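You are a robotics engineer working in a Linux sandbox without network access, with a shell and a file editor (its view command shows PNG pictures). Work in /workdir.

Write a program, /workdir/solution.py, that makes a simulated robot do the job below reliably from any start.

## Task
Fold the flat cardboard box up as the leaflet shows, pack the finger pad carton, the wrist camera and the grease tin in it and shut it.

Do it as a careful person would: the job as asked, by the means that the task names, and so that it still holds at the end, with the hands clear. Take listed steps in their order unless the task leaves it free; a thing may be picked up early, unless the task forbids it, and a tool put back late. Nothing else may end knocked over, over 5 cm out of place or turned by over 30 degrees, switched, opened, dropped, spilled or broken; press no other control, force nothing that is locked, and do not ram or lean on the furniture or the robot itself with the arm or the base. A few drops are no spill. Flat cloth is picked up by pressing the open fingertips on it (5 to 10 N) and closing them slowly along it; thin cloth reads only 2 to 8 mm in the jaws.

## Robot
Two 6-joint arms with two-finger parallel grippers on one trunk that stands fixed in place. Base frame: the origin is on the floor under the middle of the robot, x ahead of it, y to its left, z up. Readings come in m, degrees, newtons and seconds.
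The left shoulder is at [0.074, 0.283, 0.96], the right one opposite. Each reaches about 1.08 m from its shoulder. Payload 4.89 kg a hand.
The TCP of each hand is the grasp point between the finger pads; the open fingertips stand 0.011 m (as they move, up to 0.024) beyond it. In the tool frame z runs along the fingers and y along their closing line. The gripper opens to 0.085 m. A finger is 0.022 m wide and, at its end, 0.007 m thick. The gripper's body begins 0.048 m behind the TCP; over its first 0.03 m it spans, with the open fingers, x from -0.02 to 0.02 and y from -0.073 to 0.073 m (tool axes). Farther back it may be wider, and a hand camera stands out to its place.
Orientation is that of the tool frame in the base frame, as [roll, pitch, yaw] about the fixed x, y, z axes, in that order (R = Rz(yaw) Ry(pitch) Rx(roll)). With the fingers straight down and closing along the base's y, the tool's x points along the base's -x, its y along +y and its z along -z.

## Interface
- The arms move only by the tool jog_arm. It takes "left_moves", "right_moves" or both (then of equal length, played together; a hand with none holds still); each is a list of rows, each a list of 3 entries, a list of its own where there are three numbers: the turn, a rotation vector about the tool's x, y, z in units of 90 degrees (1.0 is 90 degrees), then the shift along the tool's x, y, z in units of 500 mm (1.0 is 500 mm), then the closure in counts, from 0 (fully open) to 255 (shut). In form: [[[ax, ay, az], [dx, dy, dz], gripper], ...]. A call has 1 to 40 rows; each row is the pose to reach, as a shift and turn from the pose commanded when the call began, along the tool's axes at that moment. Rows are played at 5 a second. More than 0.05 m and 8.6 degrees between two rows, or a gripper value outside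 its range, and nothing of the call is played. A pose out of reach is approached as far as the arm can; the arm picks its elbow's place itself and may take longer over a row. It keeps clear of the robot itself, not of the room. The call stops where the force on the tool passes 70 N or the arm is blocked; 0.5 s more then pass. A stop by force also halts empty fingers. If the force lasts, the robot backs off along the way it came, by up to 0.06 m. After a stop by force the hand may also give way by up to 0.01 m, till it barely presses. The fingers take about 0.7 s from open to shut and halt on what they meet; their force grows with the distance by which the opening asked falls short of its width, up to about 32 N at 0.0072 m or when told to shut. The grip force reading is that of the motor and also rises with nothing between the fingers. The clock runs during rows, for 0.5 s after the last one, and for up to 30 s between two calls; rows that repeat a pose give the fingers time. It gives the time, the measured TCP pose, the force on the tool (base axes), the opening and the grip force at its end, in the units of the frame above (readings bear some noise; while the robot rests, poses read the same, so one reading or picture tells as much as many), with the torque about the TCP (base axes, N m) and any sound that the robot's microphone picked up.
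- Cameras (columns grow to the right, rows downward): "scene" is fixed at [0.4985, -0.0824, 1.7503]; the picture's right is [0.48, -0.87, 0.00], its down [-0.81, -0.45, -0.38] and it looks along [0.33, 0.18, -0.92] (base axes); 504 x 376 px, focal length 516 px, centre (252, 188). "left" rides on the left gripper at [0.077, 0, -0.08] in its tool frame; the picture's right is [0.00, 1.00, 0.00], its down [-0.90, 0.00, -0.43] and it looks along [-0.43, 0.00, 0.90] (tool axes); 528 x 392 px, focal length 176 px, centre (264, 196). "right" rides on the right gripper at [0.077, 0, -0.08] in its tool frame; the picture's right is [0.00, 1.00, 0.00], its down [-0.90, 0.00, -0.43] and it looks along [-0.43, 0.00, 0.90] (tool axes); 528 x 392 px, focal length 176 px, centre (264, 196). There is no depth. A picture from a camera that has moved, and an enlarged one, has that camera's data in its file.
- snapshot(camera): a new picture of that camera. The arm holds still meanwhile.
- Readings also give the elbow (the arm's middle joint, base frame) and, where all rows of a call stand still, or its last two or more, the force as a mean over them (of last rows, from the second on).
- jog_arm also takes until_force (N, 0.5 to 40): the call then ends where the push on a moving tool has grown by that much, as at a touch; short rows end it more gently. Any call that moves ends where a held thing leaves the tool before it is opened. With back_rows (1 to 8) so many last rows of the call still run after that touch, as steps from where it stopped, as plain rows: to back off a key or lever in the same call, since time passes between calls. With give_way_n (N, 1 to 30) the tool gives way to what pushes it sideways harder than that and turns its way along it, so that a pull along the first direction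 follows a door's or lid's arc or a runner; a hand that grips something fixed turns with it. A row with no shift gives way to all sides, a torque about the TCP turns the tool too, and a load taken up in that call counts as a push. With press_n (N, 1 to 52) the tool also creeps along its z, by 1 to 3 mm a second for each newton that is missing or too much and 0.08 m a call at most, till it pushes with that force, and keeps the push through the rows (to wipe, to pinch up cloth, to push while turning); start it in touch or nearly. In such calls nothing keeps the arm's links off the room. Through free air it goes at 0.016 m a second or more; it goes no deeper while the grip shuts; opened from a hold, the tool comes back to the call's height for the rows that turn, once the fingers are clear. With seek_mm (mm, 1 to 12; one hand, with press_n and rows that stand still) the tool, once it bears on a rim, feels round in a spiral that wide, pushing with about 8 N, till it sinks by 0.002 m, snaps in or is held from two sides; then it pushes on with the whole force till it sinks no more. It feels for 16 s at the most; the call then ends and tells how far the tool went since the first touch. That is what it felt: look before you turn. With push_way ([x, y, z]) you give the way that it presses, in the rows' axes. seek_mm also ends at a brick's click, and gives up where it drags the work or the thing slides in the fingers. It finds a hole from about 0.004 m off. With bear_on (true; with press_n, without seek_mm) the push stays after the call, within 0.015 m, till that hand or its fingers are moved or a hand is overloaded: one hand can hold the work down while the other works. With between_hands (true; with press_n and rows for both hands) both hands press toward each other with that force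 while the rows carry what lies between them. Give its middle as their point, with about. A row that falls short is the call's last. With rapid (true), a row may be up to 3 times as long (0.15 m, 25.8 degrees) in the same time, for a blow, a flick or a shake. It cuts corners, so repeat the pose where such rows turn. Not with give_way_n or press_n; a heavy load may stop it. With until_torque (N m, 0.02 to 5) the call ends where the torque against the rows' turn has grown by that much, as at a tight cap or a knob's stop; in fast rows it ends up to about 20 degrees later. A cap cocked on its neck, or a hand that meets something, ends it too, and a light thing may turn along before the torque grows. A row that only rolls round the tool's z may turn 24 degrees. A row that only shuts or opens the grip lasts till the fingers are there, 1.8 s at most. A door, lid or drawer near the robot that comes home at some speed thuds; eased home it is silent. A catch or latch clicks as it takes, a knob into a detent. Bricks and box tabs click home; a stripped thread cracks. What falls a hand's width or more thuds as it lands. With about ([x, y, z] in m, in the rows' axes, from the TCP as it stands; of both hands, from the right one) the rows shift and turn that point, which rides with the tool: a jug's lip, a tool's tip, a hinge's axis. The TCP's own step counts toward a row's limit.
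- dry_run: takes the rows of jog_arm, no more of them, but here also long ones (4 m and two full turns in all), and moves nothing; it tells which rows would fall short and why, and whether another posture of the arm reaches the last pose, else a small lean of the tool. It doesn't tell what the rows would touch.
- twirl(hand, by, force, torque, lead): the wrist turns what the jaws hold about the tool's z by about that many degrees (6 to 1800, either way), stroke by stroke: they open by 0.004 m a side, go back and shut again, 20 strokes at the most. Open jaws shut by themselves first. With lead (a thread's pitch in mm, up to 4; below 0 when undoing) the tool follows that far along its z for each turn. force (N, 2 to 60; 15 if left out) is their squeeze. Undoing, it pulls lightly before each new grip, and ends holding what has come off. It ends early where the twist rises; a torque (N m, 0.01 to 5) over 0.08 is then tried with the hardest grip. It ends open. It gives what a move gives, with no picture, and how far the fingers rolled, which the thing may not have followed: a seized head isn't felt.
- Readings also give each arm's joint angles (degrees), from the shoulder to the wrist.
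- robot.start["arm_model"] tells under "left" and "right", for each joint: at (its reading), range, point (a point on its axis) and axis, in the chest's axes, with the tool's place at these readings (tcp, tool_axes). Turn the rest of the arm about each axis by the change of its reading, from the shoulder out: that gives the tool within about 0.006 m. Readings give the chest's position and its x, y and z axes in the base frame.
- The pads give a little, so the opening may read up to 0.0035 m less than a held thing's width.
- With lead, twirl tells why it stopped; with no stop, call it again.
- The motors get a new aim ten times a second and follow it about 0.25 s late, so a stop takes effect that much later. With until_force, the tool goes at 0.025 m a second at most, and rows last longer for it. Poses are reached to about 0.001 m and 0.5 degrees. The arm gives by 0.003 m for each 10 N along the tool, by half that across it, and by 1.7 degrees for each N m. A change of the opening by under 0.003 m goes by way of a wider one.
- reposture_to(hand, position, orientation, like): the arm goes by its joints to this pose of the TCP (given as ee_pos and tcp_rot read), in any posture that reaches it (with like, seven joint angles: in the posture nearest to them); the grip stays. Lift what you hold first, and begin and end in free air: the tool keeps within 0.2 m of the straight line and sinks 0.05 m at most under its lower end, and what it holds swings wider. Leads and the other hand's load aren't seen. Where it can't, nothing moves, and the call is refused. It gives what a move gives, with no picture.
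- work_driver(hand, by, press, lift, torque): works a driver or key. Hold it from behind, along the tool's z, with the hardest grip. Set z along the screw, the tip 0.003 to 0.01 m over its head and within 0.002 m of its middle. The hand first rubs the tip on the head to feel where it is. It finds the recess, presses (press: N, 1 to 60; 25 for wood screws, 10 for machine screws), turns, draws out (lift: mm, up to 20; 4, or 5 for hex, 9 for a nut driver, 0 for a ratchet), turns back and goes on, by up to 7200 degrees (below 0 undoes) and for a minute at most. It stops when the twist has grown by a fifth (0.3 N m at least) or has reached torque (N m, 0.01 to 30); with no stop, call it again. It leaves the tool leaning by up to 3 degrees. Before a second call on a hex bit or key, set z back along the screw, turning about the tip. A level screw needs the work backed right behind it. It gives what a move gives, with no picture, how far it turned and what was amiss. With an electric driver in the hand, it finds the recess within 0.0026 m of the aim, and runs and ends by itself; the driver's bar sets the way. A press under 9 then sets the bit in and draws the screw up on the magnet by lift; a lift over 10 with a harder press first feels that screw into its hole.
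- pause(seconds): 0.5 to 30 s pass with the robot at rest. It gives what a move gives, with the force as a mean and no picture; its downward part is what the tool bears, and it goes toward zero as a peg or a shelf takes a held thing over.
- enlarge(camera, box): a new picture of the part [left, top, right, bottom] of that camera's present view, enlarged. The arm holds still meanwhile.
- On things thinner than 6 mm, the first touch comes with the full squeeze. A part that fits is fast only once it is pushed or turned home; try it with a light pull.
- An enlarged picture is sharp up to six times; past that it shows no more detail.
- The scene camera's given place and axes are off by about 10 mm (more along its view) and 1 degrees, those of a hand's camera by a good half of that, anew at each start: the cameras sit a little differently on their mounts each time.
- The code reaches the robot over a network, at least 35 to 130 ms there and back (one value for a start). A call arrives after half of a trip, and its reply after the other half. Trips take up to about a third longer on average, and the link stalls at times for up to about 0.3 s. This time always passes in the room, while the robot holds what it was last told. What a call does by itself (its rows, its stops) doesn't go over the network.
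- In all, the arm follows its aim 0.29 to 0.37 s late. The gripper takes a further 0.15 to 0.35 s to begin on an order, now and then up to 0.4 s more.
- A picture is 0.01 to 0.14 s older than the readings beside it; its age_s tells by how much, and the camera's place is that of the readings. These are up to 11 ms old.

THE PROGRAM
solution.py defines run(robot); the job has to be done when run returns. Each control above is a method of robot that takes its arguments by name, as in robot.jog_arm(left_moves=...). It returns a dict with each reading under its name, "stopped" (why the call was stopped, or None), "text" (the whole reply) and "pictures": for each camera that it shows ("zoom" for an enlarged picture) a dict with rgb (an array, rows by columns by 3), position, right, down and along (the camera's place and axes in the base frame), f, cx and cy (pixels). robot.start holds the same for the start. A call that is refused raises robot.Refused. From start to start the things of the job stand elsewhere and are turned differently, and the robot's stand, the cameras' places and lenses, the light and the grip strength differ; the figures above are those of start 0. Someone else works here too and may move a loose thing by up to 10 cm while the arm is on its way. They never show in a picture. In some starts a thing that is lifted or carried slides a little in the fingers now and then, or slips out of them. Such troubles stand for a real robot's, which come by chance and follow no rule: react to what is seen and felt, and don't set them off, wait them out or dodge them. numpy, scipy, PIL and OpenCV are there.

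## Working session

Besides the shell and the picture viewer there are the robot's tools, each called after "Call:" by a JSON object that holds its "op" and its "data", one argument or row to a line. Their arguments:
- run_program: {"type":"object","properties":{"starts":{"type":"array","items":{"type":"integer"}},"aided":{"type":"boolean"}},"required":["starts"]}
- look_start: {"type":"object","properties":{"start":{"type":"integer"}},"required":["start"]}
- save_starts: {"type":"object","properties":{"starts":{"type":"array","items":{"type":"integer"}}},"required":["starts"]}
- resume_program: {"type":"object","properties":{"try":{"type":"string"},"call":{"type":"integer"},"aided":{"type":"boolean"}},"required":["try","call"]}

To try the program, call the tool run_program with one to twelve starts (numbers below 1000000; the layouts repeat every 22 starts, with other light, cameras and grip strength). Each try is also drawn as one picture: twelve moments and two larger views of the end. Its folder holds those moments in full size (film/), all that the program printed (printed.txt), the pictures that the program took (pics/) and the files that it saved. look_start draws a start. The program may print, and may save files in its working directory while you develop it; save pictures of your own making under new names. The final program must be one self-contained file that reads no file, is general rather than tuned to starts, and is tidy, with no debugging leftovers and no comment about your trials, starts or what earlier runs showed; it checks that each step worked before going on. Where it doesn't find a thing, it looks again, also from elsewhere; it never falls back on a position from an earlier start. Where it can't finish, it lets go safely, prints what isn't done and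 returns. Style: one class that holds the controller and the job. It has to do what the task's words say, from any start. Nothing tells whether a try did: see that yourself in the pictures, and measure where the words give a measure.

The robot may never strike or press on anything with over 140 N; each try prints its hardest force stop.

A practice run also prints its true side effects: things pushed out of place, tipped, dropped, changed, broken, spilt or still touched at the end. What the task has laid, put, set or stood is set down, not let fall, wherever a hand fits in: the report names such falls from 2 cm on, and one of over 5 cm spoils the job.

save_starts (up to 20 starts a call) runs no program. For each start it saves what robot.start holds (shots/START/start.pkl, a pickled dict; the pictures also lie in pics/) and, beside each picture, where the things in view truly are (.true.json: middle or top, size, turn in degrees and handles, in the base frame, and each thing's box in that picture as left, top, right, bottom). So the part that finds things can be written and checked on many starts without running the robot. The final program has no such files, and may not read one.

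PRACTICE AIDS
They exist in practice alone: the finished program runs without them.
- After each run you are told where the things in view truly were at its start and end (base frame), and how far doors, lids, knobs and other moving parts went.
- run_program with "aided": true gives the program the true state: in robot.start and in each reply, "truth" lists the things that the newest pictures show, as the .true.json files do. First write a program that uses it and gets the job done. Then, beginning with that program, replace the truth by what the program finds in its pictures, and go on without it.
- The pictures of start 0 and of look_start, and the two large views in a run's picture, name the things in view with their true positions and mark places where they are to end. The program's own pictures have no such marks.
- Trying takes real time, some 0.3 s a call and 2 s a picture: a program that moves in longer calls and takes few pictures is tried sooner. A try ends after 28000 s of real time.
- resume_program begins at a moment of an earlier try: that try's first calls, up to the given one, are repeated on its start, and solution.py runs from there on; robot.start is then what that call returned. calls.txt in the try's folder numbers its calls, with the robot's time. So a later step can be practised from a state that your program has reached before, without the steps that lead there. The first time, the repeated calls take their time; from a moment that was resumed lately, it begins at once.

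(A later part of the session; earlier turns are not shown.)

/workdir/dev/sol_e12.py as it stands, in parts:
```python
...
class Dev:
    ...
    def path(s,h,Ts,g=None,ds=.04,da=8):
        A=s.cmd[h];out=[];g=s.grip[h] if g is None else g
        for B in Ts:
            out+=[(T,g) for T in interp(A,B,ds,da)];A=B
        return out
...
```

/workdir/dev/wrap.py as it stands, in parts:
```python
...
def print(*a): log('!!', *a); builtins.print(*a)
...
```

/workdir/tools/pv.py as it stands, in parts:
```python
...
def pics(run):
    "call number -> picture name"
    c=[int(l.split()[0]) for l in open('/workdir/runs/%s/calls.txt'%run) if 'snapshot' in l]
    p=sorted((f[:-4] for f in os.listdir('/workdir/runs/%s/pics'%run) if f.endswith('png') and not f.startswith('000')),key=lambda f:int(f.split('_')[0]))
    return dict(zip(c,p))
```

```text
truly, at the start (base frame, m): flat cardboard box middle [0.507, -0.264, 0.741], turned -2.0 degrees; finger pad carton middle [0.612, -0.714, 0.75], turned 163.0 degrees; flat cardboard box inside top [0.507, -0.263, 0.743], turned -2.0 degrees; wrist camera middle [0.463, -0.595, 0.749], turned 63.0 degrees; grease tin middle [0.616, -0.606, 0.749], turned -38.0 degrees; flat cardboard box inner wall middle [0.502, -0.437, 0.741], turned to -0.0 degrees (shut 90.0, open 0.0); tennis ball middle [0.503, -0.717, 0.777], turned -95.0 degrees; flat cardboard box wall top middle [0.503, -0.407, 0.741], turned to -0.0 degrees (shut 90.0, open 0.0); odds dish middle [0.503, -0.717, 0.753], turned -95.0 degrees; flat cardboard box front wall middle [0.504, -0.378, 0.741], turned to -0.0 degrees (shut 90.0, open 0.0); flat cardboard box lid middle [0.513, -0.043, 0.741], turned to 0.0 degrees (shut 90.0, open 0.0); flat cardboard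 box right lid wing middle [0.621, -0.043, 0.741], turned to 0.0 degrees (shut 90.0, open 0.0); flat cardboard box left front ear middle [0.386, -0.374, 0.741], turned to -0.0 degrees (shut 90.0, open 0.0); flat cardboard box lid flap middle [0.516, 0.06, 0.741], turned to 0.0 degrees (shut 90.0, open 0.0); flat cardboard box right front ear middle [0.622, -0.38, 0.741], turned to -0.0 degrees (shut 90.0, open 0.0); flat cardboard box back wall middle [0.51, -0.151, 0.741], turned to -0.0 degrees (shut 90.0, open 0.0)
truly, at the end (base frame, m): flat cardboard box wall top middle [0.5, -0.272, 0.795], turned to 86.8 degrees (shut 90.0, open 0.0); flat cardboard box lid flap middle [0.501, -0.264, 0.773], turned to 87.5 degrees (shut 90.0, open 0.0); flat cardboard box front wall middle [0.5, -0.276, 0.768], turned to 89.5 degrees (shut 90.0, open 0.0); flat cardboard box inner wall middle [0.501, -0.269, 0.769], turned to 92.5 degrees (shut 90.0, open 0.0); flat cardboard box lid middle [0.504, -0.182, 0.795], turned to 92.1 degrees (shut 90.0, open 0.0); flat cardboard box left lid wing middle [0.417, -0.182, 0.774], turned to 89.3 degrees (shut 90.0, open 0.0); flat cardboard box back wall middle [0.507, -0.101, 0.768], turned to 87.6 degrees (shut 90.0, open 0.0); flat cardboard box left side middle [0.412, -0.185, 0.768], turned to 89.3 degrees (shut 90.0, open 0.0); flat cardboard box right side middle [0.596, -0.193, 0.768], turned to 89.3 degrees (shut 90.0, open 0.0)
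truly, parts that move: flat cardboard box inner wall turns from 90 (shut) to 0 (open) degrees: -0 at the start, -0 to 121.6 on the way, 92.5 at the end; flat cardboard box wall top turns from 90 (shut) to 0 (open) degrees: -0 at the start, -0 to 92.9 on the way, 86.8 at the end; flat cardboard box front wall turns from 90 (shut) to 0 (open) degrees: -0 at the start, -0.2 to 90.5 on the way, 89.5 at the end; flat cardboard box lid turns from 90 (shut) to 0 (open) degrees: 0 at the start, -1.1 to 92.1 on the way, 92.1 at the end; flat cardboard box right lid wing turns from 90 (shut) to 0 (open) degrees: 0 at the start, 0 to 170.8 on the way, 88.6 at the end; flat cardboard box left front ear turns from 90 (shut) to 0 (open) degrees: -0 at the start, -43 to 132.5 on the way, 89.6 at the end; flat cardboard box lid flap turns from 90 (shut) to 0 (open) degrees: 0 at the start, -1.1 to 113.6 on the way, 87.5 at the end; flat cardboard box right front ear turns from 90 (shut) to 0 (open) degrees: -0 at the start, -36.6 to 135.5 on the way, 89.6 at the end
The box is folded, packed and shut.

start 372: the program ran to its end; ended at 1181 s after 523 calls; force stops 0; side effects: none; picture: runs/050_start372/film.png
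truly, at the start (base frame, m): flat cardboard box middle [0.761, 0.161, 0.741], turned 71.0 degrees; finger pad carton middle [0.878, -0.151, 0.75], turned 139.0 degrees; flat cardboard box inside top [0.76, 0.162, 0.743], turned 71.0 degrees; wrist camera middle [0.813, -0.077, 0.749], turned -59.0 degrees; grease tin middle [1.034, 0.138, 0.749], turned 41.0 degrees; flat cardboard box right back ear middle [0.692, 0.309, 0.741], turned to 0.0 degrees (shut 90.0, open 0.0); flat cardboard box right side middle [0.799, 0.273, 0.741], turned to -0.0 degrees (shut 90.0, open 0.0); flat cardboard box right lid wing middle [0.583, 0.334, 0.741], turned to 0.0 degrees (shut 90.0, open 0.0); flat cardboard box back wall middle [0.654, 0.197, 0.741], turned to -0.0 degrees (shut 90.0, open 0.0); flat cardboard box lid middle [0.552, 0.231, 0.741], turned to -0.0 degrees (shut 90.0, open 0.0); flat cardboard box right front ear middle [0.906, 0.237, 0.741], turned to -0.0 degrees (shut 90.0, open 0.0); box leaflet middle [0.975, 0.475, 0.873], turned -39.0 degrees; flat cardboard box front wall middle [0.869, 0.125, 0.741], turned to -0.0 degrees (shut 90.0, open 0.0); flat cardboard box left back ear middle [0.617, 0.085, 0.741], turned to 0.0 degrees (shut 90.0, open 0.0); flat cardboard box lid flap middle [0.453, 0.264, 0.741], turned to 0.0 degrees (shut 90.0, open 0.0); flat cardboard box left side middle [0.724, 0.049, 0.741], turned to 0.0 degrees (shut 90.0, open 0.0)
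truly, at the end (base frame, m): flat cardboard box left lid wing middle [0.575, 0.106, 0.773], turned to 88.5 degrees (shut 90.0, open 0.0); flat cardboard box left side middle [0.574, 0.1, 0.768], turned to 89.3 degrees (shut 90.0, open 0.0); flat cardboard box wall top middle [0.698, 0.093, 0.795], turned to 87.7 degrees (shut 90.0, open 0.0); flat cardboard box back wall middle [0.591, 0.226, 0.768], turned to 87.6 degrees (shut 90.0, open 0.0); flat cardboard box lid middle [0.641, 0.163, 0.794], turned to 92.7 degrees (shut 90.0, open 0.0); flat cardboard box lid flap middle [0.693, 0.099, 0.771], turned to 87.0 degrees (shut 90.0, open 0.0); flat cardboard box inner wall middle [0.696, 0.096, 0.769], turned to 91.5 degrees (shut 90.0, open 0.0); flat cardboard box front wall middle [0.7, 0.09, 0.768], turned to 89.5 degrees (shut 90.0, open 0.0); flat cardboard box right side middle [0.717, 0.216, 0.768], turned to 89.3 degrees (shut 90.0, open 0.0)
truly, parts that move: flat cardboard box right back ear turns from 90 (shut) to 0 (open) degrees: 0 at the start, -43.2 to 131.4 on the way, 89.5 at the end; flat cardboard box right side turns from 90 (shut) to 0 (open) degrees: -0 at the start, -0 to 151.8 on the way, 89.3 at the end; flat cardboard box right lid wing turns from 90 (shut) to 0 (open) degrees: 0 at the start, 0 to 168.8 on the way, 88.5 at the end; flat cardboard box back wall turns from 90 (shut) to 0 (open) degrees: -0 at the start, -2 to 90.5 on the way, 87.6 at the end; flat cardboard box lid turns from 90 (shut) to 0 (open) degrees: -0 at the start, -0.7 to 92.7 on the way, 92.7 at the end; flat cardboard box right front ear turns from 90 (shut) to 0 (open) degrees: -0 at the start, -43.2 to 134.4 on the way, 89.6 at the end; flat cardboard box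 front wall turns from 90 (shut) to 0 (open) degrees: -0 at the start, -0.1 to 90.5 on the way, 89.5 at the end; flat cardboard box left back ear turns from 90 (shut) to 0 (open) degrees: 0 at the start, -48.9 to 134.1 on the way, 89.5 at the end
The box is folded, packed and shut.

start 373: the program ran to its end; ended at 1177 s after 525 calls; force stops 0; side effects: none; picture: runs/050_start373/film.png
truly, at the start (base frame, m): flat cardboard box middle [0.623, 0.107, 0.741], turned 67.0 degrees; finger pad carton middle [0.741, -0.111, 0.75], turned 101.0 degrees; flat cardboard box inside top [0.622, 0.107, 0.743], turned 67.0 degrees; wrist camera middle [0.94, 0.07, 0.749], turned 158.0 degrees; grease tin middle [0.876, 0.01, 0.749], turned -156.0 degrees; flat cardboard box left front ear middle [0.68, -0.046, 0.741], turned to -0.0 degrees (shut 90.0, open 0.0); flat cardboard box right back ear middle [0.567, 0.26, 0.741], turned to 0.0 degrees (shut 90.0, open 0.0); flat cardboard box right side middle [0.67, 0.215, 0.741], turned to 0.0 degrees (shut 90.0, open 0.0); flat cardboard box left side middle [0.576, -0.002, 0.741], turned to 0.0 degrees (shut 90.0, open 0.0); flat cardboard box right lid wing middle [0.46, 0.295, 0.741], turned to 0.0 degrees (shut 90.0, open 0.0); flat cardboard box back wall middle [0.519, 0.152, 0.741], turned to -0.0 degrees (shut 90.0, open 0.0); flat cardboard box right front ear middle [0.773, 0.17, 0.741], turned to -0.0 degrees (shut 90.0, open 0.0); box leaflet middle [0.927, 0.363, 0.873], turned -36.0 degrees; tennis ball middle [0.923, -0.113, 0.777], turned -9.0 degrees; flat cardboard box lid middle [0.42, 0.195, 0.741], turned to -0.0 degrees (shut 90.0, open 0.0); flat cardboard box left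 back ear middle [0.473, 0.043, 0.741], turned to 0.0 degrees (shut 90.0, open 0.0)
truly, at the end (base frame, m): flat cardboard box left lid wing middle [0.576, 0.11, 0.773], turned to 88.2 degrees (shut 90.0, open 0.0); flat cardboard box left side middle [0.576, 0.104, 0.768], turned to 89.4 degrees (shut 90.0, open 0.0); flat cardboard box back wall middle [0.585, 0.231, 0.768], turned to 87.6 degrees (shut 90.0, open 0.0); flat cardboard box wall top middle [0.7, 0.104, 0.795], turned to 86.2 degrees (shut 90.0, open 0.0); flat cardboard box lid middle [0.639, 0.171, 0.794], turned to 92.9 degrees (shut 90.0, open 0.0); flat cardboard box lid flap middle [0.695, 0.11, 0.771], turned to 86.9 degrees (shut 90.0, open 0.0); flat cardboard box inner wall middle [0.698, 0.107, 0.769], turned to 93.0 degrees (shut 90.0, open 0.0); flat cardboard box front wall middle [0.702, 0.102, 0.768], turned to 89.5 degrees (shut 90.0, open 0.0); flat cardboard box right side middle [0.712, 0.228, 0.768], turned to 89.4 degrees (shut 90.0, open 0.0)
truly, parts that move: flat cardboard box left front ear turns from 90 (shut) to 0 (open) degrees: -0 at the start, -62.1 to 133.5 on the way, 89.6 at the end; flat cardboard box right back ear turns from 90 (shut) to 0 (open) degrees: 0 at the start, -47.1 to 131.8 on the way, 89.6 at the end; flat cardboard box right side turns from 90 (shut) to 0 (open) degrees: 0 at the start, 0 to 152.9 on the way, 89.4 at the end; flat cardboard box left side turns from 90 (shut) to 0 (open) degrees: 0 at the start, 0 to 157.2 on the way, 89.4 at the end; flat cardboard box right lid wing turns from 90 (shut) to 0 (open) degrees: 0 at the start, 0 to 172 on the way, 89 at the end; flat cardboard box back wall turns from 90 (shut) to 0 (open) degrees: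 -0 at the start, -1.7 to 90.5 on the way, 87.6 at the end; flat cardboard box right front ear turns from 90 (shut) to 0 (open) degrees: -0 at the start, -47.2 to 132.3 on the way, 89.6 at the end; flat cardboard box lid turns from 90 (shut) to 0 (open) degrees: -0 at the start, -0.6 to 92.9 on the way, 92.9 at the end
The box is folded, packed and shut.
```

```bash
cd /workdir && md5sum solution.py && python - <<'E'
import sys;sys.path.insert(0,'/workdir/tools')
from pv import *
run='050_start368';P=pics(run)
L=[l.split() for l in open('/workdir/runs/%s/calls.txt'%run)]
t0=0;out=[]
for l in L:
    n=int(l[0]);t=float(l[1])
    if 355<=n<=415 or n>=505: out.append('%d:%s'%(n,P[n] if n in P else '%.1f'%(t-t0)))
    t0=t
print(' '.join(out))
E
```

```text
7950ed3224ea9696c8609d1e123332c0  solution.py
355:1.7 356:3.6 357:3.7 358:393_scene 359:394_left 360:395_right 361:7.6 362:1.3 363:0.9 364:399_left 365:400_right 366:2.8 367:1.6 368:2.2 369:2.1 370:2.5 371:1.7 372:0.9 373:408_left 374:409_right 375:2.8 376:2.3 377:1.1 378:1.5 379:1.8 380:1.7 381:3.9 382:3.2 383:418_scene 384:419_left 385:420_right 386:9.7 387:1.3 388:0.9 389:424_left 390:425_right 391:3.0 392:1.4 393:2.1 394:2.2 395:2.5 396:1.7 397:0.9 398:433_left 399:434_right 400:2.7 401:2.1 402:1.1 403:1.7 404:6.4 405:1.7 406:8.8 407:3.7 408:1.3 409:1.7 410:5.1 411:3.2 412:448_scene 413:449_left 414:450_right 415:7.0 505:543_left 506:544_right 507:4.7 508:1.8 509:1.8 510:1.9 511:1.9 512:550_right 513:6.9 514:3.6 515:553_scene 516:554_left 517:555_right 518:6.6 519:1.1 520:0.9 521:559_left 522:560_right 523:3.3 524:2.3 525:2.1 526:2.7 527:1.1 528:0.9 529:567_left 530:568_right 531:5.5 532:8.8 533:5.9 534:0.9 535:1.3 536:1.2 537:4.0 538:3.9 539:577_scene 540:578_left 541:579_right 542:8.9 543:1.1 544:0.9 545:583_left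 546:584_right 547:3.2 548:1.8 549:2.1 550:2.7 551:1.1 552:0.9 553:591_left 554:592_right 555:5.5 556:8.8 557:3.5 558:2.4 559:1.7 560:1.3 561:2.1 562:2.8 563:3.9 564:3.9 565:2.7 566:4.5 567:1.7 568:1.3 569:4.1 570:3.4 571:610_scene 572:611_left 573:612_right
```

View /workdir/runs/050_start368/film.png

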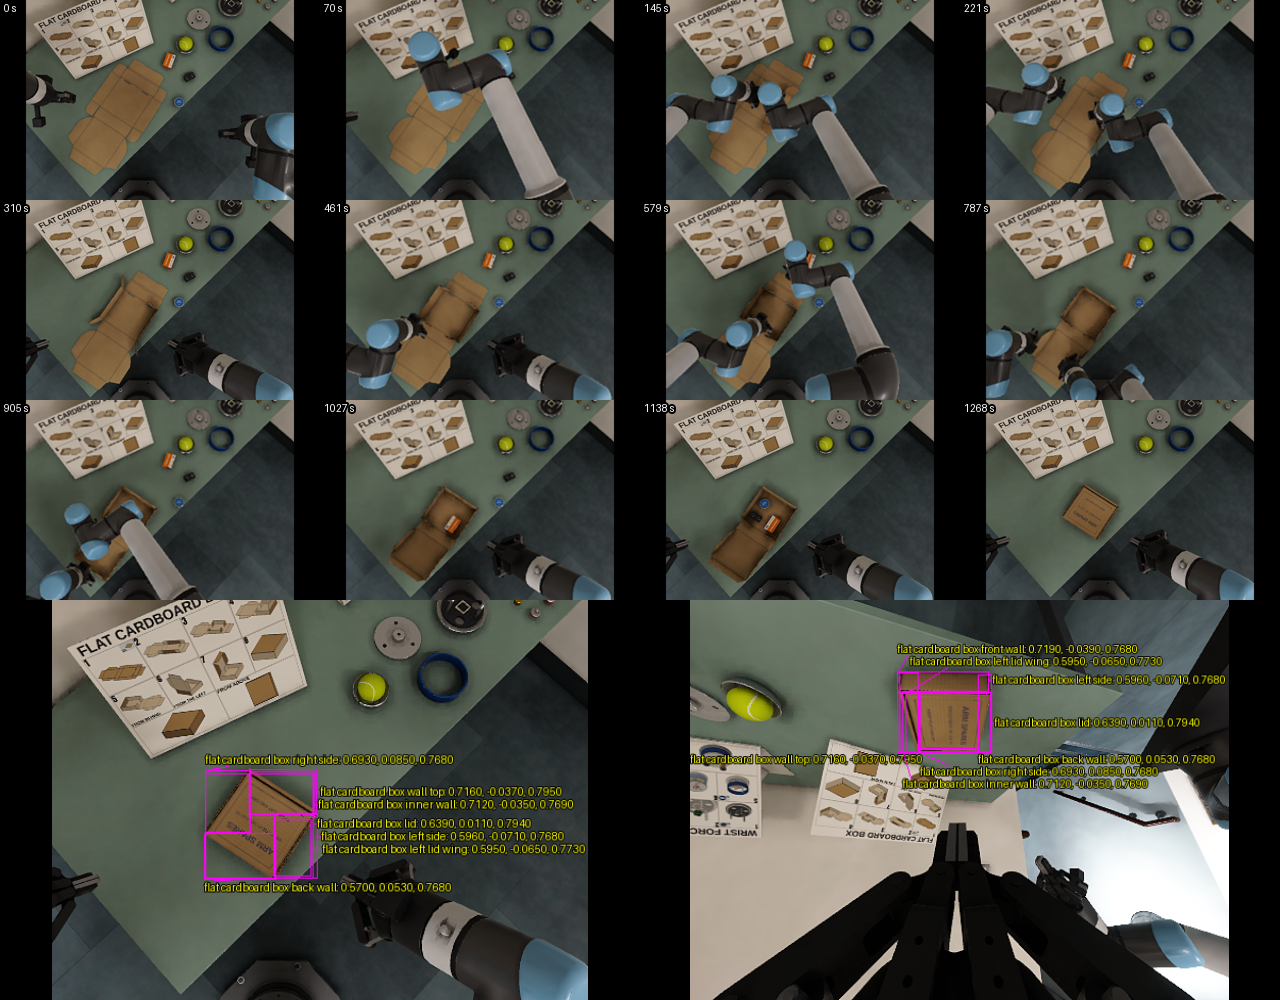

